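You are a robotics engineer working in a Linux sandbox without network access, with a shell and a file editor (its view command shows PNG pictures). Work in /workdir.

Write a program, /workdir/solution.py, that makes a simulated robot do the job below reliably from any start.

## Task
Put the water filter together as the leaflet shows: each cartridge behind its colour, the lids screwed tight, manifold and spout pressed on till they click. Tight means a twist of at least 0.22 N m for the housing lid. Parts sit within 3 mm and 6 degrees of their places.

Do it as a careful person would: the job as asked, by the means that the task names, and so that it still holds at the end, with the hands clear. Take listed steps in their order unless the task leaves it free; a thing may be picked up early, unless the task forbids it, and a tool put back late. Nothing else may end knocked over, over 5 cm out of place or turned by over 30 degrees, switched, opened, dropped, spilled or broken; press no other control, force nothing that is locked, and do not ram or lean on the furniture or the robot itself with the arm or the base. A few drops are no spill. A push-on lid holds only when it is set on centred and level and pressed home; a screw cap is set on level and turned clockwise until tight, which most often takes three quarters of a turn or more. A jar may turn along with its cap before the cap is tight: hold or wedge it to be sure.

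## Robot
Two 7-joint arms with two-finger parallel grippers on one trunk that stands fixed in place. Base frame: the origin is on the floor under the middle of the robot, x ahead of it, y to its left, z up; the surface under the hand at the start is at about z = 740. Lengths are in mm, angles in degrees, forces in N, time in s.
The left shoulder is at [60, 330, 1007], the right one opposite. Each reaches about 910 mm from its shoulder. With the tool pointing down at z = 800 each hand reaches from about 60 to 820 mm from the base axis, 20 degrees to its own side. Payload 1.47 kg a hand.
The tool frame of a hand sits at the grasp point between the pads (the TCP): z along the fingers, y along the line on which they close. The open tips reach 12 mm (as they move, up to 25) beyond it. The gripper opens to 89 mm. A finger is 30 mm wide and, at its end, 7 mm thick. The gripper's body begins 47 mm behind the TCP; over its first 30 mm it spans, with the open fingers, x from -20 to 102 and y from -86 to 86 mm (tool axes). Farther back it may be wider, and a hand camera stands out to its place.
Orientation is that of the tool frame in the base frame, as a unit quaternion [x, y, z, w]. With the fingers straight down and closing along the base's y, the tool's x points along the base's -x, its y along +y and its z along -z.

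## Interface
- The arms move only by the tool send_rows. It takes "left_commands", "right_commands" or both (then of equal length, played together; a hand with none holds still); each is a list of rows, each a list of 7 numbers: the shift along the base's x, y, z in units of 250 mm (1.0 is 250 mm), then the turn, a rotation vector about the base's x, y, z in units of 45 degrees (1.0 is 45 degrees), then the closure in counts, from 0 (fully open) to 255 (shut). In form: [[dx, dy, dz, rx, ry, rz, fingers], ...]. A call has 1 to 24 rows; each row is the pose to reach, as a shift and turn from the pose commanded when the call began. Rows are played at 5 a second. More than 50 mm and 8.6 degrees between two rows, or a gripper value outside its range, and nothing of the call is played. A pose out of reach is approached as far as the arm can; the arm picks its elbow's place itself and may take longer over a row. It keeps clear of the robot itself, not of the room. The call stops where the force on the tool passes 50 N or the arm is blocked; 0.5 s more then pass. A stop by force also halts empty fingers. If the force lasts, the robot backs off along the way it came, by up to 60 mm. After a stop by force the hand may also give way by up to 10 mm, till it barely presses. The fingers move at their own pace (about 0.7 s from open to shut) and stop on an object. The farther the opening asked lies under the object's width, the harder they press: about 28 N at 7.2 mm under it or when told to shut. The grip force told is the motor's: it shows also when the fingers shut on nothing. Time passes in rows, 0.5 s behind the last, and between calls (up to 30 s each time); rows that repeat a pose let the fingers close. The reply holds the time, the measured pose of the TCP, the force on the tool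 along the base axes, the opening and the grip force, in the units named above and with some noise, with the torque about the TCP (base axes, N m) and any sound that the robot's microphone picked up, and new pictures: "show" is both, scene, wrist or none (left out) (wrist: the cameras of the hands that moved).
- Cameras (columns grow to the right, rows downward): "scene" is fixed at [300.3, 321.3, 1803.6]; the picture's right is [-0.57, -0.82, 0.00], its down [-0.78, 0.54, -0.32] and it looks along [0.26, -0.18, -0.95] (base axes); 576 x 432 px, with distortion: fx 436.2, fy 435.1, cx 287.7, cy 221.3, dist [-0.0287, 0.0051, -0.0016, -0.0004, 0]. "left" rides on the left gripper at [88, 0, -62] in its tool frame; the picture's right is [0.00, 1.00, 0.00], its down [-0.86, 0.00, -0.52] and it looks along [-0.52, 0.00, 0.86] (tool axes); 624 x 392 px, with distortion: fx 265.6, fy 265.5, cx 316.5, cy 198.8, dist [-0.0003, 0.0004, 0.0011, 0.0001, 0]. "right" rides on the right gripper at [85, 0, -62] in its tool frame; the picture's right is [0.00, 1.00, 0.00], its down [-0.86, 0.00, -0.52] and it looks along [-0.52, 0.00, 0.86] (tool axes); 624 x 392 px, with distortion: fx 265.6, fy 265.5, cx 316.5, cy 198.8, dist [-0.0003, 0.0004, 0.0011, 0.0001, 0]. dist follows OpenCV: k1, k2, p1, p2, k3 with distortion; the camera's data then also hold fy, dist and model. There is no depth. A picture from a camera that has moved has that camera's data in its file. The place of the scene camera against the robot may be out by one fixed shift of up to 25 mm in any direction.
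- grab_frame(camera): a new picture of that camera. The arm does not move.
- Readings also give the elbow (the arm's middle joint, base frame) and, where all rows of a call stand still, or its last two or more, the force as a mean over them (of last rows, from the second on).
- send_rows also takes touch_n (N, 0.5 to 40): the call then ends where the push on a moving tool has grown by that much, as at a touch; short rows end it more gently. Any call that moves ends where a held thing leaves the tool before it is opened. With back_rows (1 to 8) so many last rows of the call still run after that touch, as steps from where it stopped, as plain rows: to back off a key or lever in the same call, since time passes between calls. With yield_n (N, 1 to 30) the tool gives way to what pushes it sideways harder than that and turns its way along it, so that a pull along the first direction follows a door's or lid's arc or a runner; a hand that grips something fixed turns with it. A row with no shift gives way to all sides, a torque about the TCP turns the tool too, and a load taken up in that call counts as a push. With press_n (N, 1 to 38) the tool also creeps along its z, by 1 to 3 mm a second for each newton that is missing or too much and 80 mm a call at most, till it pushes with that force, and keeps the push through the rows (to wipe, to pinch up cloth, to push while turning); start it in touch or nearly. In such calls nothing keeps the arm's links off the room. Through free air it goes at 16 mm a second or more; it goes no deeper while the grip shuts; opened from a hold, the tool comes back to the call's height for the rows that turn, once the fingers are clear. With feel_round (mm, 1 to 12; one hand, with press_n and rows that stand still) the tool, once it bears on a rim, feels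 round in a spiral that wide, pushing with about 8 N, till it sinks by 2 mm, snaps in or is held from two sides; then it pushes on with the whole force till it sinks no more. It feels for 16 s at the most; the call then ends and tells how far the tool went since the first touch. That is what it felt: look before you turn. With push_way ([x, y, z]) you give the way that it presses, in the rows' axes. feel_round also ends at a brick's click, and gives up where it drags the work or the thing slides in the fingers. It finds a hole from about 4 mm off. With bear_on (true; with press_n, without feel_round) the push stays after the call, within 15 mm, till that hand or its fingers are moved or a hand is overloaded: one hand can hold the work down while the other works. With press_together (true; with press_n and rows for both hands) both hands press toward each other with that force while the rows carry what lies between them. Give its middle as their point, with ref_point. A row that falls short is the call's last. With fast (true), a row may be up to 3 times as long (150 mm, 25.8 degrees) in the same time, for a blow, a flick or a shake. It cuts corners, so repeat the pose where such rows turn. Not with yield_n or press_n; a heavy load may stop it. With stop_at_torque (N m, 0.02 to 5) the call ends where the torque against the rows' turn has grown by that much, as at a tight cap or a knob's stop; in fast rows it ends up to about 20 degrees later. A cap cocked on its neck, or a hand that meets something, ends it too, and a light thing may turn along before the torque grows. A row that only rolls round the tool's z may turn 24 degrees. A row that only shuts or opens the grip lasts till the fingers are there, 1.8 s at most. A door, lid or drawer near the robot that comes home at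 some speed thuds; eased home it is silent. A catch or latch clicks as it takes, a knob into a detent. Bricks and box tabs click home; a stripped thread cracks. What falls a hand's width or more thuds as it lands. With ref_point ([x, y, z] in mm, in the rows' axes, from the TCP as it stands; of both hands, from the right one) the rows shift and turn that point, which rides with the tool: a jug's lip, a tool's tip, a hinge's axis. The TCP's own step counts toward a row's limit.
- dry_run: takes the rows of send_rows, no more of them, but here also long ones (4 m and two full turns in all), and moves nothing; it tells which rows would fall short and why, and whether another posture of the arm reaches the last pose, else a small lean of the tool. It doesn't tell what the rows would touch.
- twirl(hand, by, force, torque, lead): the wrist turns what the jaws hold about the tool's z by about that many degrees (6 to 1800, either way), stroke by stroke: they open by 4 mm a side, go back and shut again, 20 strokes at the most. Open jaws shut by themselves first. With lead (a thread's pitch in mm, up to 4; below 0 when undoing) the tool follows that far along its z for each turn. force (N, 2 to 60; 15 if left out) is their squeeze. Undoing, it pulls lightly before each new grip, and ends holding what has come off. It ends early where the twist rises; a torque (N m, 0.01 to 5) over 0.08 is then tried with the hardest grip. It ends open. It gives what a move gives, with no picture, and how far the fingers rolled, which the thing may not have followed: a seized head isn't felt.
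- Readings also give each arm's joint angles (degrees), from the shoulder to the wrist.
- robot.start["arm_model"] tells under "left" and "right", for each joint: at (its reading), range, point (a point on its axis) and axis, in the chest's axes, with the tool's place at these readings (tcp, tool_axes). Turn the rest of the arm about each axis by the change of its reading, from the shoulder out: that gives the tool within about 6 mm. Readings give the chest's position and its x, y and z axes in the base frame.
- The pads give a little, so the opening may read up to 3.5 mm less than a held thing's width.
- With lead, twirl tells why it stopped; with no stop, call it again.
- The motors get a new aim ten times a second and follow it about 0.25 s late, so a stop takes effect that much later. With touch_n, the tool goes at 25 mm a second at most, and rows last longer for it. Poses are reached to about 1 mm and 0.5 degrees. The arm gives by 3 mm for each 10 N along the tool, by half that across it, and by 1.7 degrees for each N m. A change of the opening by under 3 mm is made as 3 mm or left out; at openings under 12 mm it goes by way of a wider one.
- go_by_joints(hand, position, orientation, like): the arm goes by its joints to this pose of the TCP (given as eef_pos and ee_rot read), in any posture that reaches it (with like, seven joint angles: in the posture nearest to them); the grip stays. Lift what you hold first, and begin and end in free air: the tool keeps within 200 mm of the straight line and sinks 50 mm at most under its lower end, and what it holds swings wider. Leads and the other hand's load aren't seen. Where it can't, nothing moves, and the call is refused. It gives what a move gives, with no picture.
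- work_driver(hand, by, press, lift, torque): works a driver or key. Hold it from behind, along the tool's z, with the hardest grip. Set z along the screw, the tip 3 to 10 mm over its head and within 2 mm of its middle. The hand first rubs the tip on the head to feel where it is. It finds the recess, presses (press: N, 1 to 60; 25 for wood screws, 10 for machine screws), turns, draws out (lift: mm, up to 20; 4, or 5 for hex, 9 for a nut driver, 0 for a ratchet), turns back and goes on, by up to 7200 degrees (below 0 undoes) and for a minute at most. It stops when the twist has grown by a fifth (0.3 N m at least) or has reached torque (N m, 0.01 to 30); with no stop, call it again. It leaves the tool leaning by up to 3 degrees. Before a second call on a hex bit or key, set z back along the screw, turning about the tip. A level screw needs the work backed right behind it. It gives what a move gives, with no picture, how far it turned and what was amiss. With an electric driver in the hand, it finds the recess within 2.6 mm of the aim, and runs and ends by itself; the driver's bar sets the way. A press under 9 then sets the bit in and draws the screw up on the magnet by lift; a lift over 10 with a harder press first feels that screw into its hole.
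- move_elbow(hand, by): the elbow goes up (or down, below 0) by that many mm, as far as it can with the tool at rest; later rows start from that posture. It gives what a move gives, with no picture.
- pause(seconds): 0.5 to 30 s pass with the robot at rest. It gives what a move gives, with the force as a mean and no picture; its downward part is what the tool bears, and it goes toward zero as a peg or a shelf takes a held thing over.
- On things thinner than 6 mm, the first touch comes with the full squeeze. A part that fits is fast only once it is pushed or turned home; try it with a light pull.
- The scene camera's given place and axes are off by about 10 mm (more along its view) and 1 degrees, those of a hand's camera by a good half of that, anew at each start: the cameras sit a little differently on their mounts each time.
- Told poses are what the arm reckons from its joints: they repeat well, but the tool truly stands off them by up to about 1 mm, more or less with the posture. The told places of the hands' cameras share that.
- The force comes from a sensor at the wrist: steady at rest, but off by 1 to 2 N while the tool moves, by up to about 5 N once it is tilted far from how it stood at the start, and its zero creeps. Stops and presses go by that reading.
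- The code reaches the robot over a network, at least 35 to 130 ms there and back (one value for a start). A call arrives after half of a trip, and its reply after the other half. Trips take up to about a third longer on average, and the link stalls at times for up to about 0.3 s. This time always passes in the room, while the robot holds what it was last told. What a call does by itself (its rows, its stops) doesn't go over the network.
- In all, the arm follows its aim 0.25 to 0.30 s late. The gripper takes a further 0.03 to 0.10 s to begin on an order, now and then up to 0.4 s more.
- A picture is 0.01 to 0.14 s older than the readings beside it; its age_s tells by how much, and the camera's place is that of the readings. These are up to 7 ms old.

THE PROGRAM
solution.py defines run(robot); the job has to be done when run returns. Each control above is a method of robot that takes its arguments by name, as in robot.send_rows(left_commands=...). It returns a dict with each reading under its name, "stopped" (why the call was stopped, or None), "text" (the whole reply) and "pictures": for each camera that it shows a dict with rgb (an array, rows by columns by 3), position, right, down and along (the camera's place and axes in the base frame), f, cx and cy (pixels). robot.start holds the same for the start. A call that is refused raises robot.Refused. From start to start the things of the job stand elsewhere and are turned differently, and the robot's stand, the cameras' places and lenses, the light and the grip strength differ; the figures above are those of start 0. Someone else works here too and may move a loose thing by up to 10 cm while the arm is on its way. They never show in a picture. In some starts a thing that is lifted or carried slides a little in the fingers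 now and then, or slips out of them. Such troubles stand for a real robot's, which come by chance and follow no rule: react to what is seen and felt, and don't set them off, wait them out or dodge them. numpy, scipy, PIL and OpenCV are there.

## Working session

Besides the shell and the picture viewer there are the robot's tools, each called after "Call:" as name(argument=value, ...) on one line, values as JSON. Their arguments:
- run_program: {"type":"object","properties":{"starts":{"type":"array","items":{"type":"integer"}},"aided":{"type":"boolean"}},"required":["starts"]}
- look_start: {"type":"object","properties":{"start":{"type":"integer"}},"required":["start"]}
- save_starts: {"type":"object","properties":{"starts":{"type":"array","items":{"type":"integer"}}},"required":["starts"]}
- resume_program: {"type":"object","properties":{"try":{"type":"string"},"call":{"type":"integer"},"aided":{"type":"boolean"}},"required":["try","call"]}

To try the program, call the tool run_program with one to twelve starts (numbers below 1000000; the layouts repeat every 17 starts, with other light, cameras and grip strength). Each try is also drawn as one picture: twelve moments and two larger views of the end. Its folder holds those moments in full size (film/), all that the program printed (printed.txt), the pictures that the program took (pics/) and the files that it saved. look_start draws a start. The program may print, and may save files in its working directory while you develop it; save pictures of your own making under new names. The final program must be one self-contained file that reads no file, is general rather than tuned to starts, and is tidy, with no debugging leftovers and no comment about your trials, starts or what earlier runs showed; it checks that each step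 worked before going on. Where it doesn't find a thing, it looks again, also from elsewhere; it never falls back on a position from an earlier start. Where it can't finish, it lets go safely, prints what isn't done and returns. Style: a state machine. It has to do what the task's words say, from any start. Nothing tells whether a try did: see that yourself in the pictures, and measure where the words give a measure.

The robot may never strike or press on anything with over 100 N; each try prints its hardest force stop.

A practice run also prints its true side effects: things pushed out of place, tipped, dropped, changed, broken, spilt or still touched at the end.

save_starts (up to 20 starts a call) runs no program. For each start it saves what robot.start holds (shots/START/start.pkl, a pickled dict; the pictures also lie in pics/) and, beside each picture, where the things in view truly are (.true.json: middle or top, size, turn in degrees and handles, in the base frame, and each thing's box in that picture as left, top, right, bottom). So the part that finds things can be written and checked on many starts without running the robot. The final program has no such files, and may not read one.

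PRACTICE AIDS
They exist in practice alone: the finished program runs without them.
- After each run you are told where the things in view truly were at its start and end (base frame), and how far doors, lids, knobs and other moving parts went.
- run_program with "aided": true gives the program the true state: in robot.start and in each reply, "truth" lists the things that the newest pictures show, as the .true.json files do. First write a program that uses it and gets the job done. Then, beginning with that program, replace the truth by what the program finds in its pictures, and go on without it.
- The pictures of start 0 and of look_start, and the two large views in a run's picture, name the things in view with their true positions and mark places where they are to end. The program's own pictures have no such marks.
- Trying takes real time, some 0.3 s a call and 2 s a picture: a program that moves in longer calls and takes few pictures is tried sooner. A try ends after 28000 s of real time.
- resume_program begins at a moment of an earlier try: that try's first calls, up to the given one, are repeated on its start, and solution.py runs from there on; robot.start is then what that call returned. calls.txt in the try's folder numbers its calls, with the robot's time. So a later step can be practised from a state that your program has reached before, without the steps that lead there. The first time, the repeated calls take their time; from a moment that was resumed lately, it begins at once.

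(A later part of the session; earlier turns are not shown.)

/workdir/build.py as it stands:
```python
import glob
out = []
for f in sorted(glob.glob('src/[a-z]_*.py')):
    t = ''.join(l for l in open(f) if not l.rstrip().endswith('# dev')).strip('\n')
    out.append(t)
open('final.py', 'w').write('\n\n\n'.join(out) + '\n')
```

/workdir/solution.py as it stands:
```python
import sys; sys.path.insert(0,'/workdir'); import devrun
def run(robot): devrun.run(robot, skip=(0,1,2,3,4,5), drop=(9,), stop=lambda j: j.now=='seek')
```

```bash
cd /workdir && ls && wc -l src/*.py && python build.py && cp final.py solution.py && wc -l solution.py && awk 'length>120' solution.py | wc -l && grep -n "dev\|truth\|open(" solution.py | head
```

```text
__pycache__
ba.py
bm.py
build.py
collect.py
dev.py
devrun.py
dr.py
dr.sh
e.py
ed.py
fallback_036.py
final.py
fit0.py
geo.py
lib0.py
lib1.py
log.txt
main0.py
pics
rs.py
runs
shots
show.py
sm.sh
solution.py
src
start0
stub.sh
t.py
t10.py
t11.py
t12.py
t13.py
t14.py
t15.py
t16.py
t17.py
t18.py
t2.py
t3.py
t4.py
t5.py
t6.py
t7.py
t8.py
t9.py
tmp
tr.py
  266 src/a_motion.py
  205 src/b_vision.py
   88 src/c_base.py
  514 src/d_parts.py
   58 src/e_plan.py
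  816 src/f_job.py
 1947 total
1941 solution.py
0
```

```bash
cd /workdir && cat src/f_job.py
```

```text
from src.e_plan import *  # dev


# ---------------------------------------------------------------------------------------------
# The job
# ---------------------------------------------------------------------------------------------

LOOKOUT_HEIGHT = 1070.0
LOOKOUTS = {'left': ((430, 330), (520, 520), (430, 110), (600, 330), (360, 560), (600, 100)),
            'right': ((480, -130), (400, -330), (450, 60), (600, -280))}
CLOSE_LOOKS = ((90, TWISTS[0]), (90, 110), (130, 210), (170, 300))
LID_TORQUE = 0.32
MOST_SETBACKS = 16
ASIDES = 1.3 * np.array([0 * X, 0 * X, X, -X, Y, -Y, X + Y, -X - Y, X - Y, Y - X])


class Step:
    """One part to be put at one place of the base."""

    def __init__(self, part, x, spin=0.0):
        self.part, self.x, self.spin = part, x, spin
        self.setbacks, self.fast, self.done = 0, False, False

    def __str__(self):
        return self.part.name + (f' on housing {SLOTS.index(self.x) + 1}' if self.x in SLOTS else '')

    def place(self, base, height, spin=0.0):
        return base @ Pose([self.x, AXIS_Y, height], turn(Z * (self.spin + spin)))


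class Job:
    """A state machine: each state is a method that returns the next one."""

    def __init__(self, robot):
        readings = dict(robot.start)
        self.left, self.right = Arm(robot, 'left', readings), Arm(robot, 'right', readings)
        self.arm, self.parked = self.left, set()
        self.cartridges = [Cartridge(colour) for colour in ('white', 'black', 'orange')]
        self.ring, self.lid, self.manifold, self.spout = Ring(), Lid(), Manifold(), Spout()
        self.steps = ([Step(cartridge, x) for cartridge, x in zip(self.cartridges, SLOTS)]
                      + [Step(part, x) for part in (self.ring, self.lid) for x in SLOTS]
                      + [Step(self.manifold, RISER_X - 115), Step(self.spout, RISER_X, -90)])
        self.step = self.steps[0]
        self.bases = {}             # the base's pose as each arm sees it
        self.leaflet = None         # where the room that is left to the leaflet begins
        self.trays = {}             # the trays' poses, by the arm on whose side they stand
        self.loose = {step.part: [] for step in self.steps}
        self.views = []             # the latest pictures of the part to be picked
        self.chosen = None          # that part's pose
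        self.held = None            # its pose in the tool while it is in the fingers
        self.shunned = []           # grips that have failed on it
        self.misses = 0             # how often it has met a rim since it was picked
        self.lost_at = None         # where it was last, if it has gone astray

    def run(self):
        setbacks = (self.recover, self.drag, self.put_down, self.lift_off, self.level_ring, self.regrip)
        state = self.survey
        while state != self.finish:
            self.step.setbacks += state in setbacks
            try:
                state = state() if self.step.setbacks < MOST_SETBACKS else self.finish
            except Trouble as trouble:
                print(f'{self.step}: {trouble}')
                state = self.recover
        self.finish()

    # ----- what is known of the table -----

    @property
    def part(self):
        return self.step.part

    @property
    def base(self):
        return self.bases.get(self.arm) or next(iter(self.bases.values()))

    @property
    def pads(self):
        """The place in the tool about which a held part may tip."""
        return Pose(Z * (tip_length(self.part.width) - 6))

    def furniture(self):
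        """Obstacles other than the loose parts."""
        blocks = base_blocks(self.base)
        for arm, tray in self.trays.items():
            blocks += tray_blocks(tray, rails=arm is self.left)
        for step in self.steps:
            if step.done:
                blocks += part_blocks(step.part, step.place(self.base, step.part.home))
        return blocks

    def obstacles(self, but=None):
        blocks = self.furniture() + leaflet_blocks(self.leaflet)
        for part, poses in self.loose.items():
            for pose in poses:
                if pose is not but:
                    blocks += part_blocks(part, pose)
        return blocks

    def grounded(self, part, pose):
        """A fitted pose, set right on what carries the part."""
        if part is not self.ring:
            height = ground(self.furniture(), pose.p[None])[0]
            stands = part is not self.spout and pose.tilt < 5 and abs(height - pose.p[2]) < 10
            return pose.at_height(height) if stands else pose
        if pose.tilt < 3.5:
            pose = Pose(pose.p)
        wall = pose @ spots(circle([0, 0, 0], part.radius, 64))
        above = np.min(wall[:, 2] - 2.5 - ground(self.furniture(), wall, 0.5))
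        return pose + Z * -np.clip(above, -3, 3)

    def area(self, middle, radius):
        """A square of the table, short of the leaflet, as a function that gives a grid of any step."""
        def grid(step):
            points = level_grid(np.array([middle[0], middle[1], 0.0]), radius, step).reshape(-1, 3)
            x, y, _ = (self.leaflet.inverse() @ points).T
            return points[(y < np.where(np.abs(x) < 215, 0, 200)) & (y > -440) & (np.abs(x) < 660)]
        return grid

    def screens(self):
        """The corners of the tall things that may hide a fallen part."""
        housings = [self.base @ spots(*(circle([x, AXIS_Y, z], 25, 8) for z in (60, NECK_TOP))) for x in SLOTS]
        return housings + [step.place(self.base, step.part.home) @ step.part.skin for step in self.steps if step.done]

    def note(self, part, views, middle, radius, fallen=False):
        """Looks for a part in some pictures, and keeps what is found in place of older sightings."""
        area = self.area(middle, radius)
        for view, screen in itertools.product(views, self.screens() if fallen else ()):
            view.hide(view.camera.inverse() @ screen)
        guesses = self.holder_poses(fallen) if part is self.spout else part.search(views, area)
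        found = part.locate(views, guesses)
        if fallen:
            found += [pose for pose in part.fallen.locate(views, part.fallen.search(views, area))
                      if all(part.gap(pose, other) > 30 for other in found)]
            del found[1 + sum(step.part is part for step in self.steps):]
        found = [self.grounded(part, pose) for pose in found]
        self.loose[part] = found + [pose for pose in self.loose[part]
                                    if all(part.gap(pose, new) > 30 for new in found)]
        return found

    def holder_poses(self, fallen):
        """How the spout may stand in its holder, into which it may also have fallen back."""
        if self.right not in self.trays:
            return []
        turns = itertools.product((0, 12), range(0, 360, 10)) if fallen else [(0, 0)]
        return [self.trays[self.right] @ self.spout.holder @ Pose(Z * z, turn(Z * yaw)) for z, yaw in turns]

    def note_tray(self, views):
        """Finds the tray on the working arm's side of the base."""
        tray = Tray()
        middle = self.base @ [-310 * self.arm.side, 0, 0]
        for pose in tray.locate(views, tray.search(views, self.area(middle, 170)))[:1]:
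            quarters = round((bearing(self.base.R[:, 0]) - bearing(pose.R[:, 0])) / 90)
            self.trays[self.arm] = pose @ Pose(R=turn(Z * 90 * quarters))

    # ----- getting about -----

    def check_hold(self):
        if self.held and self.arm.opening < 2:
            self.held, self.lost_at = None, self.arm.pose @ self.held @ self.part.centre
            raise Trouble('it slipped out of the fingers')

    def arrive(self, unstopped, goal):
        self.check_hold()
        if not unstopped or norm(self.arm.pose.p - goal.p) > 12:
            raise Trouble('the arm did not get through')

    def go(self, goal):
        self.arrive(self.arm.go(goal), goal)

    def hand_points(self):
        """Points all over the hand and what it holds, in the tool frame."""
        if not self.held:
            return gripper_points(round(self.arm.width))
        return np.vstack([gripper_points(round(self.part.width)), self.held @ self.part.skin])

    def clear_heights(self, tools):
        """For each tool pose, the least height at which the hand and its load are over all that is near."""
        if not self.bases:
            return np.full(len(tools), 1000.0)
        blocks, points = self.obstacles(), self.hand_points()
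        margin, gap = (22, 14) if self.held else (35, 25)
        return np.array([tool.p[2] + gap + np.max(ground(blocks, tool @ points, margin) - (tool @ points)[:, 2])
                         for tool in tools])

    def travel(self, goal):
        """Goes to a pose over whatever stands in the way; a load is carried no higher than need be."""
        arm, stride = self.arm, 30 if self.held else 40
        line = [arm.within_reach(tool) for tool in arm.way_to(goal, stride)]
        heights = self.clear_heights(line)
        if self.held:
            heights = np.maximum(heights, min(line[0].p[2], goal.p[2]))
        else:
            heights = np.maximum(heights.max(), [tool.p[2] for tool in line])
        heights = np.minimum(np.maximum.accumulate(heights), np.maximum.accumulate(heights[::-1])[::-1])
        way = [arm.pose]

        def add(tool):
            count = math.ceil(max(norm(tool.p - way[-1].p) / 45, 1))
            way.extend(Pose(p, tool.R) for p in np.linspace(way[-1].p, tool.p, count + 1)[1:])

        for k, (tool, next_tool) in enumerate(itertools.pairwise(line)):
            height = max(heights[k], heights[k + 1]) if self.held else heights[k]
            if abs(height - way[-1].p[2]) > 8 and (self.held or k == 0):
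                add(arm.within_reach(tool.at_height(height)))
                add(way[-1])
            add(arm.within_reach(next_tool.at_height(height if self.held else heights[k + 1])))
        if norm(way[-1].p - goal.p) > 8:
            add(way[-1])
        add(goal)
        self.arrive(arm.follow(way), goal)

    def approach(self, goal):
        """Comes down on a pose by feel, with the fingers narrowed where there is little room."""
        if room(self.obstacles(), goal @ self.hand_points()) < 10:
            self.arm.set_width(min(self.arm.width, self.part.gape))
        self.travel(self.over(goal.at_height(max(goal.p[2], TABLE + 125))))
        self.arrive(self.arm.go(goal, 5, touch_n=8), goal)

    def hover(self, point, twist=TWISTS[0]):
        return self.arm.within_reach(Pose(point, attitude(self.arm.yaw_for(twist, np.array(point)))))

    def park(self, arm):
        if arm not in self.parked:
            self.arm = arm
            self.travel(self.hover([330, 500 * arm.side, LOOKOUT_HEIGHT], 60))
            self.parked.add(arm)

    def use(self, arm):
        """Makes an arm the working one, with the other out of its way."""
        self.park(self.right if arm is self.left else self.left)
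        self.parked.discard(arm)
        self.arm = arm
        if arm.wound:
            self.travel(self.hover([520, 330 * arm.side, LOOKOUT_HEIGHT], 60))
            arm.unwind()

    def nearest_arm(self, point):
        return self.left if point[1] > 0 else self.right

    def look_out(self, place):
        self.arm.width = FULLY_OPEN
        self.travel(self.hover([*place, LOOKOUT_HEIGHT]))
        return look(self.arm)

    def facing_labels(self, point):
        """The yaw at which the camera stands most nearly on the side of the labels."""
        twist = wrap(self.arm.side * (bearing(self.base.R[:, 1]) - self.arm.azimuth(point)))
        return self.arm.yaw_for(max(twist, TWISTS[0] + 2), point)

    def over(self, tool):
        """A pose raised, if need be, till the hand is clear of everything."""
        return self.arm.within_reach(tool.at_height(max(tool.p[2], *self.clear_heights([tool]))))

    def note_base(self, view):
        """Measures the base anew, by the parts that the next one is set on or else by the labels."""
        below = {self.manifold: self.lid, self.spout: self.manifold}.get(self.part)
        feet = [step.place(Pose(), below.home).p for step in self.steps if step.part is below]

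        def supports(eye):
            return np.vstack([below.outline(eye - foot) + np.r_[foot, 0, 0, 0] for foot in feet])

        def attempts():
            if feet:
                yield self.base, supports, below.signal
            yield self.base, label_outline, 'rgb'
            for guess in spot_base(view, self.base.p, 250):
                yield guess, label_outline, 'rgb'

        for guess, outline, signal in attempts():
            base, quality = refine(guess, (4, 4, 0, 0, 0, 1), outline, [view], signal=signal)
            if quality > 0.6:
                if norm(base.p - self.base.p) > 5:
                    self.bases = dict.fromkeys(self.bases, base)
                self.bases[self.arm] = base
                return True
        return False

    def look_at_base(self):
        """Takes a picture in which the base is measured: from here, or else from before its labels."""
        for aside in (None, 0, -110, 110):
            if aside is not None:
                point = self.base @ [22 + aside, -135 if self.part is self.manifold else -50, 200]
                yaw = yaw_and_lean(self.arm.pose.R)[0] if self.part is self.manifold else self.facing_labels(point)
                self.travel(self.over(Pose(point, attitude(yaw))))
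            view = look(self.arm)
            if self.note_base(view):
                return view
        raise Trouble('the base is not to be seen')

    # ----- planning -----

    def placing_tool(self, arm, held, height):
        """The handiest tool pose that holds the part over its place, or None."""
        options, facing = [], bearing(self.bases[arm].R[:, 1])
        lean = norm(swing(held.R[:, 2], -Z))
        if lean > MOST_LEAN + 2 or held.inverse().p[2] < self.part.lowest_grip:
            return None
        for spin in range(0, 360, 10) if self.part.round else (0,):
            tool = self.step.place(self.bases[arm], height, spin) @ held.inverse()
            if in_range(arm, tool):
                cost = abs(wrap(yaw_and_lean(tool.R)[0] - facing)) + 3 * max(0, 15 - arm.spare_reach(tool))
                options.append((cost, spin, tool))
        points = gripper_points(self.part.gape)
        points = points[points[:, 2] < -20]
        for _, _, tool in sorted(options):
            if lean < 20 or room(self.obstacles(), (tool + Z * (self.part.seat - height)) @ points) > 8:
                return tool
        return None

    def plan_grip(self, arm, pose):
        """The best grip on the part for an arm, as (cost, tool pose); None if there is none."""
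        part = self.part
        if part is self.lid and arm.spare_reach(Pose(self.step.place(self.base, 150).p, DOWN)) < 0:
            return None
        blocks = np.array(self.obstacles(but=pose))
        gaps = side_gaps(blocks, pose.p[None])[0]
< truncated lines 318-501 >
...        corners = tool @ end
            tool += spot - corners[corners[:, 2] < corners[:, 2].min() + 1].mean(0)
            if in_range(arm, tool + Z * 35) and in_range(arm, tool) and in_range(arm, tool + way):
                gap = min(room(blocks, tool @ hand), room(blocks, tool @ hand + way), 12)
                options.append((norm(lean) / 10 + norm(spot - pose @ part.centre) / 20 - gap, len(options), gap, tool))
        if not options or min(options)[2] < 2:
            raise Trouble('there is no way to grip it')
        tool = min(options)[3]
        arm.set_width(0)
        self.approach(tool + Z * 35)
        arm.lower(tool + Z * -8, 2.5)
        arm.go(arm.pose + way, 3, press_n=4, push_way=[0, 0, -1])
        arm.settle(arm.pose + Z * 35)
        self.loose[part].remove(pose)
        self.loose[part].insert(0, pose + way / 2)
        return self.find

    def above(self, tool, pose):
        """A gripping pose, raised till the fingers are over the part."""
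        top = max(block[6] for block in part_blocks(self.part, pose))
        return self.arm.within_reach(tool + Z * (top + 12 - np.min((tool @ gripper_points(self.part.gape))[:, 2])))

    def grasp(self, tool, pose):
        """Closes the fingers on the part; gives the force that the wrist felt before."""
        arm, part = self.arm, self.part
        arm.set_width(part.gape)
        arm.settle(self.above(tool, pose))
        unloaded = arm.force
        if part is self.ring:
            arm.settle(tool + tool.R[:, 2] * -9)
            missing = arm.lower(tool + tool.R[:, 2] * 1.5, 2, 1.2) - 1.5
        else:
            missing = arm.lower(tool, 3, 4)
        if missing > 2.5:
            raise Trouble('the fingers met something on their way down')
        arm.set_width(0)
        if not part.is_gripped(arm.opening):
            raise Trouble('the fingers did not close on it')
        self.held = self.centred(arm.pose.inverse() @ pose)
        return unloaded

    def centred(self, held):
        """Where a part is in the tool once the fingers have drawn it between them."""
        if self.part is self.ring:
            return held + Y * (np.sign(held.p[1]) * 23.5 - held.p[1])
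        squared = Pose(held.p, turn(swing(held.R[:, 2], unit(held.R[:, 2] * [1, 0, 1]))) @ held.R)
        if self.part is self.manifold:
            squared.R = turn(swing(squared.R[:, 0], unit(squared.R[:, 0] * [1, 0, 1]))) @ squared.R
        return squared + Y * -held.p[1]

    def measure_hold(self, view):
        """Sees how the part sits in the fingers; it is taken to have slid only where that fits clearly better."""
        part, pads = self.part, self.pads
        camera = self.arm.camera.inverse()
        outline = part.held_outline if norm(swing(self.held.R[:, 2], -Z)) < 30 else part.fallen_outline

        def fitted(held, slack):
            def moved(x):
                return pads.nudged(x) @ pads.inverse() @ held
            x, quality = fit(lambda x, _: camera @ moved(x), slack, outline, [view], (8, 5, 3, 2), part.signal)
            return quality, moved(x)

        quality, held = fitted(self.held, part.slack)
        if quality < 0.8:
            for slide, angle in itertools.product(range(0, 21, 4), (0, -8, 8)):
                slid = pads.nudged(np.r_[-slide * self.held.R[:, 2], 0, angle, 0]) @ pads.inverse() @ self.held
                option = fitted(slid, np.maximum(part.slack, (1, 0, 3, 0, 5 if angle else 0, 0)))
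                if option[0] - 0.12 - 0.01 * abs(angle) > quality:
                    quality, held = option[0] - 0.12 - 0.01 * abs(angle), option[1]
        if part is self.ring or norm(held.p - self.held.p) > 1.6:
            self.held = held
        return quality

    def align(self):
        """Brings the part just over its place, by a picture that shows both."""
        arm, part = self.arm, self.part
        if part is self.ring and (self.measure_hold(look(arm)) < 0.3 or norm(swing(self.held.R[:, 2], -Z)) > 12):
            return self.put_down
        if not self.placing_tool(arm, self.held, part.entry + 14):
            return self.put_down
        tool = self.over_place()
        for _ in range(4):
            self.travel(tool + self.base.R @ part.lookout)
            view = self.look_at_base()
            if part is not self.spout:
                self.measure_hold(view)
            tool, last = self.over_place(), tool
            if norm(tool.p - last.p) < 4:
                break
        self.travel(tool + Z * part.lookout[2])
        arm.settle(tool + ASIDES[self.misses % len(ASIDES)] + Z * (part.lookout[2] - 4), self.held.p)
        self.check_hold()
        return self.set_on

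    def over_place(self):
        tool = self.placing_tool(self.arm, self.held, self.part.entry + 14)
        if not tool:
            raise Trouble('its place is out of reach')
        return tool

    def free_places(self):
        """Roomy places within easy reach, the best first."""
        blocks = np.array(self.obstacles())
        tall = blocks[blocks[:, 6] > TRAY_FLOOR]
        places = [tray @ [x, y, TRAY_FLOOR - TABLE] for tray in self.trays.values()
                  for x, y in itertools.product(range(-90, 91, 30), repeat=2)]
        places += [self.base @ [x, 115, 0] for x in range(-120, 121, 30)]

        def worth(place):
            return (min(side_gaps(tall, place[None]).min(), 70) - 0.02 * norm(place - self.arm.pose.p)
                    + min(0, self.arm.spare_reach(Pose(place + Z * 60, DOWN)) - 30))

        return sorted(places, key=worth, reverse=True)[:40]

    def parking_tool(self):
        """A tool pose that stands the part on a free place, or else lays it there with its top toward the arm."""
        arm, part, blocks = self.arm, self.part, np.array(self.obstacles())
        skin, hand = self.held @ part.skin, gripper_points(part.gape)
        axis = DOWN @ self.held.R[:, 2]
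        righting = swing(axis, Z)
        tilt = norm(righting)
        leans = sorted({min(tilt, MOST_LEAN), *range(-MOST_LEAN, MOST_LEAN + 1, 4)},
                       key=lambda lean: abs(tilt - lean) - 90 if abs(tilt - lean) < part.topples else
                       abs(tilt - lean - 90))
        places = self.free_places()
        for fall, lean in itertools.product((5, 25), leans):
            R = turn(unit(righting) * lean) @ DOWN
            lowest, lowest_of_hand = (skin @ R[2]).min(), (hand @ R[2]).min()
            for place in places if lowest < lowest_of_hand + fall else ():
                stands = abs(tilt - lean) < part.topples
                best_yaw = arm.yaw_for(90, place) if stands else arm.azimuth(place) + 180 - bearing(axis)
                for yaw in sorted(range(-180, 180, 30), key=abs):
                    tool = Pose(R=turn(Z * (best_yaw + yaw)) @ R)
                    tool += place - (tool @ self.held @ part.centre) * [1, 1, 0] - Z * min(lowest, lowest_of_hand)
                    if in_range(arm, tool + Z * 30) and room(blocks, tool @ np.vstack([hand, skin])) > 8:
                        return tool
        raise Trouble('there is no place to put it down')

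    def put_down(self):
        """Puts the part down on a free place, to grip it anew."""
        tool = self.parking_tool()
        self.travel(tool + Z * 22)
        self.arm.lower(tool + Z * -5, 2)
        self.check_hold()
        self.loose[self.part].insert(0, self.grounded(self.part, self.arm.pose @ self.held))
        self.let_go()
        self.shunned = []
        return self.find

    def let_go(self):
        self.arm.set_width(self.part.gape)
        self.held = None
        self.go(self.arm.within_reach(self.arm.pose + Z * 30))

    def height_held(self):
        """The height of the held part's foot above the table."""
        return (self.arm.pose @ self.held.p)[2] - TABLE

    def set_on(self):
        """Lowers the part onto its place by feel."""
        arm, part = self.arm, self.part
        seat = arm.pose + Z * (part.seat - self.height_held())
        if part is self.ring:
            arm.lower(seat + Z * -2, 2, 1.5)
            self.check_hold()
            return self.release
        arm.lower(seat + Z * max(part.entry - part.seat - 10, -2), 3)
        self.check_hold()
        if part is self.spout and self.height_held() > part.seat + part.drop:
            return self.feel_in
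        if self.height_held() < part.entry - 2.5:
            arm.lower(arm.pose.at_height(seat.p[2] - 2), 6, 4)
        self.check_hold()
        return self.lift_off if self.height_held() > part.seat + part.drop else self.fastening()

    def feel_in(self):
        """Feels for the spout's socket; where that is found tells how the spout has tipped in the fingers."""
        arm = self.arm
        rim = self.height_held()
        arm.stay(3, press_n=8, feel_round=6, push_way=[0, 0, -1])
        if self.height_held() < rim - 2:
            place = self.step.place(self.base, self.height_held())
            aside = (arm.pose.inverse() @ place.p - self.held.p)[0]
            if abs(aside) > 2:
                tipped = Pose(R=turn(Y * math.degrees(aside / (self.held.p[2] - self.pads.p[2]))))
                self.held = self.pads @ tipped @ self.pads.inverse() @ self.held
                arm.go(Pose(arm.pose @ self.held.p, place.R) @ self.held.inverse(), 2)
        return self.press

    def fastening(self):
        return {self.lid: self.screw, self.manifold: self.press, self.spout: self.press}.get(self.part, self.release)

    def lift_off(self):
        """Lifts a part that has not gone home, to try again a little to the side, unless it is held there."""
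        self.misses += 1
        free = self.arm.go(self.arm.pose + Z * (self.part.entry + 14 - self.height_held()), 3, touch_n=7)
        self.check_hold()
        if not free:
            return self.fastening()
        return self.align if self.misses < 5 else self.put_down

    def release(self):
        self.let_go()
        return self.check

    def screw(self):
        """Turns the lid till it is tight; one that is held askew is first gripped anew."""
        arm = self.arm
        if norm(yaw_and_lean(arm.pose.R)[1]) > 1.5 or norm(self.held.p[:2]) > 1.5:
            return self.release
        self.held = None
        reply = arm.command('twirl', hand=arm.name, by=1100, force=25, torque=LID_TORQUE, lead=3)
        self.step.fast = 'torque asked' in str(reply['stopped'])
        return self.release

    def press(self):
        self.arm.press()
        self.check_hold()
        self.step.fast = self.arm.clicked
        return self.release if self.step.fast else self.lift_off

    def sight_in_place(self):
        """The part's pose on or just over its place, as seen from both sides; None if it is not there."""
        arm, part = self.arm, self.part
        arm.width = FULLY_OPEN
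        point = self.step.place(self.base, part.home + max(part.height + 55, 100)).p
        tool = Pose(point, attitude(self.facing_labels(point)))
        near = np.array([-55, 100, 0] if part is self.ring else [0, 50, 0])
        for shift in (near, np.array([-25, 75, -10]), np.array([15, 30, -25])):
            views = []
            for side in (1, -1):
                self.travel(self.over(tool @ Pose(shift * [1, side, 1])))
                views.append(look(arm))
            self.note_base(views[-1])
            home = self.step.place(self.base, part.home)
            spread = (2, 2, 2, 2, 2, 0 if part.round else 2)
            pose, quality = max((refine(guess, spread, part.seated_outline, views, signal=part.signal)
                                 for guess in part.landings(home)), key=lambda fitted: fitted[1])
            self.quality = quality  # dev
            if quality > 0.38 and agreement(views, part.mark[0], (pose @ part.mark[1])[None])[0] > 0.4:
                return pose
        return None

    def check(self):
        """Looks whether the part is home, and chooses the remedy if it is not."""
        part, step = self.part, self.step
        self.chosen = self.sight_in_place()
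        home = step.place(self.base, part.home).p
        if not self.chosen:
            self.lost_at = home
            raise Trouble('it is not in its place')
        if self.chosen.p[2] > home[2] + 3.5 or self.chosen.tilt > 6:
            return self.level_ring if part is self.ring else self.regrip
        if not step.fast and self.fastening() != self.release:
            return self.regrip
        step.done = True
        return self.next_step

    def regrip(self):
        """Takes hold of a part that stands on its place but is not yet fast."""
        pose = Pose(self.chosen.p, self.step.place(self.base, 0).R)
        grips = [(cost + 0.02 * self.arm.twist(tool), k, tool)
                 for k, (tool, cost) in enumerate(self.part.top_grips(pose)) if in_range(self.arm, tool)]
        if not grips:
            raise Trouble('there is no way to grip it')
        tool = min(grips)[2]
        self.approach(self.above(tool, pose))
        self.grasp(tool, pose)
        return self.lift_off if self.fastening() == self.release else self.fastening()

    def level_ring(self):
        """Levers a ring that hangs on the neck level by pressing its high side down and outward."""
        arm, ring = self.arm, self.chosen
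        axis = self.step.place(self.base, NECK_TOP).p
        high = bearing(-ring.R[:, 2]) if ring.tilt > 6 else bearing(axis - ring.p)
        tools = [Pose(axis + Z * tip_length(41), attitude(high + angle)) for angle in (90, -90)]
        tool = min(tools, key=lambda tool: abs(arm.twist(tool) - 120))
        arm.set_width(41)
        self.travel(tool + Z * 28)
        arm.settle(tool + Z * 11)
        arm.lower(tool, 5, 1)
        arm.set_width(49)
        arm.lower(tool + Z * -12, 5, 1.5)
        self.go(tool + Z * 28)
        return self.check

    def recover(self):
        """Frees the hand, so that the step can be tried again."""
        if not self.held:
            self.arm.set_width(max(self.arm.width, self.part.gape))
        self.arm.go(self.arm.within_reach(self.arm.pose + Z * 40), 5, touch_n=8)
        self.check_hold()
        if self.held:
            return self.put_down
        if len(self.bases) < 2:
            return self.survey
        return self.find if self.lost_at is None else self.seek

    def finish(self):
        """Sets down whatever is still held, takes the hands away and reports."""
        if self.held:
            with contextlib.suppress(Trouble):
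                self.put_down()
        if self.held:
            with contextlib.suppress(Trouble):
                self.arm.lower(self.arm.pose.at_height(TABLE + 30), 3, 4)
                self.let_go()
        for arm in (self.arm, self.left, self.right):
            with contextlib.suppress(Trouble):
                self.park(arm)
        undone = [str(step) for step in self.steps if not step.done]
        print('Not done: ' + ', '.join(undone) if undone else 'The water filter is put together.')


def run(robot):
    Job(robot).run()
```

```bash
cd /workdir && sed -n 312,505p src/f_job.py
```

```text
        """The best grip on the part for an arm, as (cost, tool pose); None if there is none."""
        part = self.part
        if part is self.lid and arm.spare_reach(Pose(self.step.place(self.base, 150).p, DOWN)) < 0:
            return None
        blocks = np.array(self.obstacles(but=pose))
        gaps = side_gaps(blocks, pose.p[None])[0]
        blocks = blocks[gaps <= max(170 if pose.tilt < 40 else 400, gaps.min())]
        points = gripper_points(part.gape)
        options = []
        for tool, cost in part.grips(pose, arm, blocks):
            if in_range(arm, tool) and arm.spare_reach(tool + Z * part.lift) >= 0:
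                cost += 0.02 * arm.twist(tool) + 0.2 * max(0, 25 - arm.spare_reach(tool))
                cost += 25 * sum(norm(tool.p - old.p) < 12 and abs(tool.R[:, 1] @ old.R[:, 1]) > 0.8
                                 for old in self.shunned)
                options.append((cost, len(options), tool))
        best = None
        for cost, _, tool in sorted(options):
            if best and cost >= best[0]:
                break
            gap = room(blocks, tool @ points)
            cost += 2 * max(0, 10 - gap)
            if gap > part.clearance:
                if part is not self.ring and not self.placing_tool(arm, tool.inverse() @ pose, part.entry + 12):
                    cost += 100
                best = (cost, tool) if not best or cost < best[0] else best
        return best

    # ----- states -----

    def survey(self):
        """Finds the base, calibrates both hand cameras on it and sees what lies around it."""
        views = []
        for arm, parts in ((self.right, (self.lid, self.manifold, self.spout)),
                           (self.left, (*self.cartridges, self.ring))):
            self.use(arm)
            if arm not in self.bases:
                self.bases[arm] = self.calibrate()
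            views += [self.look_out((self.base @ [-x * arm.side, y, 0])[:2]) for x, y in ((260, -170), (430, -110))]
            self.leaflet = Leaflet.centred(self.leaflet, views)
            self.note_tray(views[-2:])
            for view, part in itertools.product(views[-2:], parts):
                self.note(part, [view], self.base @ [-250 * arm.side, 0, 0], 380)
        return self.next_step

    def calibrate(self):
        arm = self.arm
        rough = list(self.bases.values())
        for place in sorted(LOOKOUTS[arm.name], key=lambda place: abs(place[1] - 100)):
            rough = rough or spot_base(self.look_out(place), [550, place[1]], 400)
        if not rough:
            raise Trouble('the base is not to be seen')
        point, ahead = rough[0] @ [22, LABEL_Y, 200], bearing(rough[0].R[:, 1])
        front = arm.yaw_for(max(wrap(arm.side * (ahead - arm.azimuth(point))), TWISTS[0]), point)
        views = []
        for yaw, rise, lean in ((front, 80, 0), (front, -5, 22), (front, 0, 0),
                                (ahead + 90 * arm.side, 0, 0), (ahead + 275 * arm.side, 0, 0)):
            tool = Pose(point + Z * rise - heading(yaw) * (25 + 2.5 * lean), attitude(yaw, -lean * heading(yaw + 90)))
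            self.go(arm.within_reach(tool))
            views.append(look(arm))
        base, quality = calibrate(arm, views, rough[0])
        if quality < 0.45:
            raise Trouble('the camera could not be calibrated')
        behind = (base @ (np.arange(110, 300, 3)[:, None] * Y)) * [1, 1, 0]
        leaflet = Leaflet()
        found = leaflet.locate(views, leaflet.search(views, lambda _: behind))
        self.leaflet = found[0] if found else self.leaflet or base @ Pose(160 * Y)
        return base

    def next_step(self):
        for step in self.steps:
            if not step.done:
                self.step, self.shunned = step, []
                return self.find
        return self.finish

    def find(self):
        """Chooses a part and an arm for it, and looks at the part from close by."""
        likeliest = self.loose[self.part][:sum(step.part is self.part and not step.done for step in self.steps)]
        plans = [(plan[0] + 0.05 * norm(pose.p - arm.shoulder), k, arm, pose) for k, (arm, pose) in
                 enumerate(itertools.product((self.left, self.right), likeliest))
                 if (plan := self.plan_grip(arm, pose))]
        if plans:
            _, _, arm, pose = min(plans)
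        elif likeliest:
            pose = likeliest[0]
            arm = self.nearest_arm(pose.p)
        else:
            return self.sweep
        self.use(arm)
        arm.width, part = FULLY_OPEN, self.part
        self.loose[part].remove(pose)
        self.views = []
        upright = part.aspect(pose) is part
        for k, tool in enumerate(self.close_looks(pose), 1):
            self.travel(self.over(tool))
            self.views.append(look(arm))
            last = k == len(CLOSE_LOOKS)
            if last or upright and k >= part.looks:
                for new in self.note(part, self.views, pose @ part.centre, 140, fallen=last):
                    if part.gap(new, pose) < 30:
                        self.chosen = new
                        return self.find if upright and part.aspect(new) is not part else self.pick
        raise Trouble('it is not where it was seen')

    def close_looks(self, pose):
        """Tool poses from which to see the part; a fallen one is seen from both ends and both sides."""
        arm, part = self.arm, self.part
        top = np.array([*(pose @ part.centre)[:2], max(block[6] for block in part_blocks(part, pose))])
        if part.aspect(pose) is part:
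            return [self.hover(top + Z * rise, twist + 7 * (self.step.setbacks % 4)) for rise, twist in CLOSE_LOOKS]
        first = arm.twist(Pose(top, attitude(bearing(pose.R[:, 2])))) % 90
        return [self.hover(top + Z * 110 - 70 * heading(arm.yaw_for(twist, top)), twist)
                for twist in np.clip(first + 90 * np.arange(4), *TWISTS)]

    def seek(self):
        """Looks from all round for a part that has gone astray."""
        point, self.lost_at = self.lost_at, None
        if norm((point - self.step.place(self.base, 0).p)[:2]) < 45 and self.sight_in_place():
            return self.check
        self.use(self.nearest_arm(point))
        self.arm.width = FULLY_OPEN
        views = []
        for twist in (30, 120, 210, 300):
            self.travel(self.over(self.hover([*point[:2], 980], twist)))
            views.append(look(self.arm))
        self.note(self.part, views, point, 250, fallen=True)
        return self.find

    def sweep(self):
        """Looks all over the table for the part."""
        first = self.left if self.part in (*self.cartridges, self.ring) else self.right
        for arm in (first, self.right if first is self.left else self.left):
            self.use(arm)
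            views = []
            for x, y in LOOKOUTS[arm.name]:
                views.append(self.look_out((x - 25 * (self.step.setbacks % 3), y)))
                self.note(self.part, views[-1:], [x + 120, y], 380)
            self.note_tray(views)
            self.note(self.part, views, [600, 300 * arm.side], 420, fallen=True)
            if self.loose[self.part]:
                return self.find
        self.step.setbacks += 3
        raise Trouble('it is nowhere to be seen')

    def pick(self):
        """Grips the chosen part, after a last look from just above, and lifts it."""
        arm, part, pose = self.arm, self.part, self.chosen
        plan = self.plan_grip(arm, pose)
        if not plan:
            return self.drag
        tool, aspect = plan[1], part.aspect(pose)
        self.approach(self.above(tool, pose))
        view = look(arm)
        if aspect.refine(pose, [view], (1, 1, 1, 1, 1, 1))[1] < 0.85 * aspect.good_fit:
            raise Trouble('it is not where it was seen')
        grip = pose.inverse() @ tool
        pose = self.grounded(part, aspect.refine(pose, self.views + [view])[0])
        tool = pose @ grip if part is not self.ring and aspect is part else Pose((pose @ grip).p, tool.R)
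        self.shunned.append(tool)
        unloaded = self.grasp(tool, pose)
        self.misses, arm.clicked, start = 0, False, arm.pose
        for rise, stride in ((8, 3), (30, 4), (part.lift, 40)):
            arm.go(start + Z * rise, stride)
            if (unloaded - arm.force)[2] > 3.5:
                arm.go(start, 4)
                self.let_go()
                raise Trouble('something came up with it')
        self.loose[part].remove(self.chosen)
        self.check_hold()
        return self.align

    def drag(self):
        """Draws a part that is too hemmed in to be gripped toward free room, under the tips of the shut fingers."""
        arm, part, pose = self.arm, self.part, self.chosen
        blocks, skin, hand = np.array(self.obstacles(but=pose)), pose @ part.skin, gripper_points(0)
        skin[:, 2] = max(skin[:, 2].min(), TABLE) + 8

        def worth(way):
            spare = arm.spare_reach(Pose(pose.p + way, DOWN))
            return (sum(room(blocks, skin + way * share) for share in (0.2, 0.5, 0.8))
                    + min(0, spare - 30) / 2 + 3 * min(0, spare + 90))

        way = max((50 * heading(angle) for angle in range(0, 360, 15)), key=worth)
        outward = arm.azimuth(pose.p)
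        leans = [0 * X] + [lean * heading(outward + 30 + 60 * k) for lean in (20, 40, MOST_LEAN) for k in range(6)]
        end = box_corners([-15, -7, tip_length(0)], [15, 7, tip_length(0)])
        options = []
        for spot, yaw, lean in itertools.product(part.handles(pose, unit(way)), range(0, 360, 30), leans):
            tool = Pose(R=attitude(outward + yaw, lean))
            corners = tool @ end
            tool += spot - corners[corners[:, 2] < corners[:, 2].min() + 1].mean(0)
            if in_range(arm, tool + Z * 35) and in_range(arm, tool) and in_range(arm, tool + way):
                gap = min(room(blocks, tool @ hand), room(blocks, tool @ hand + way), 12)
                options.append((norm(lean) / 10 + norm(spot - pose @ part.centre) / 20 - gap, len(options), gap, tool))
```

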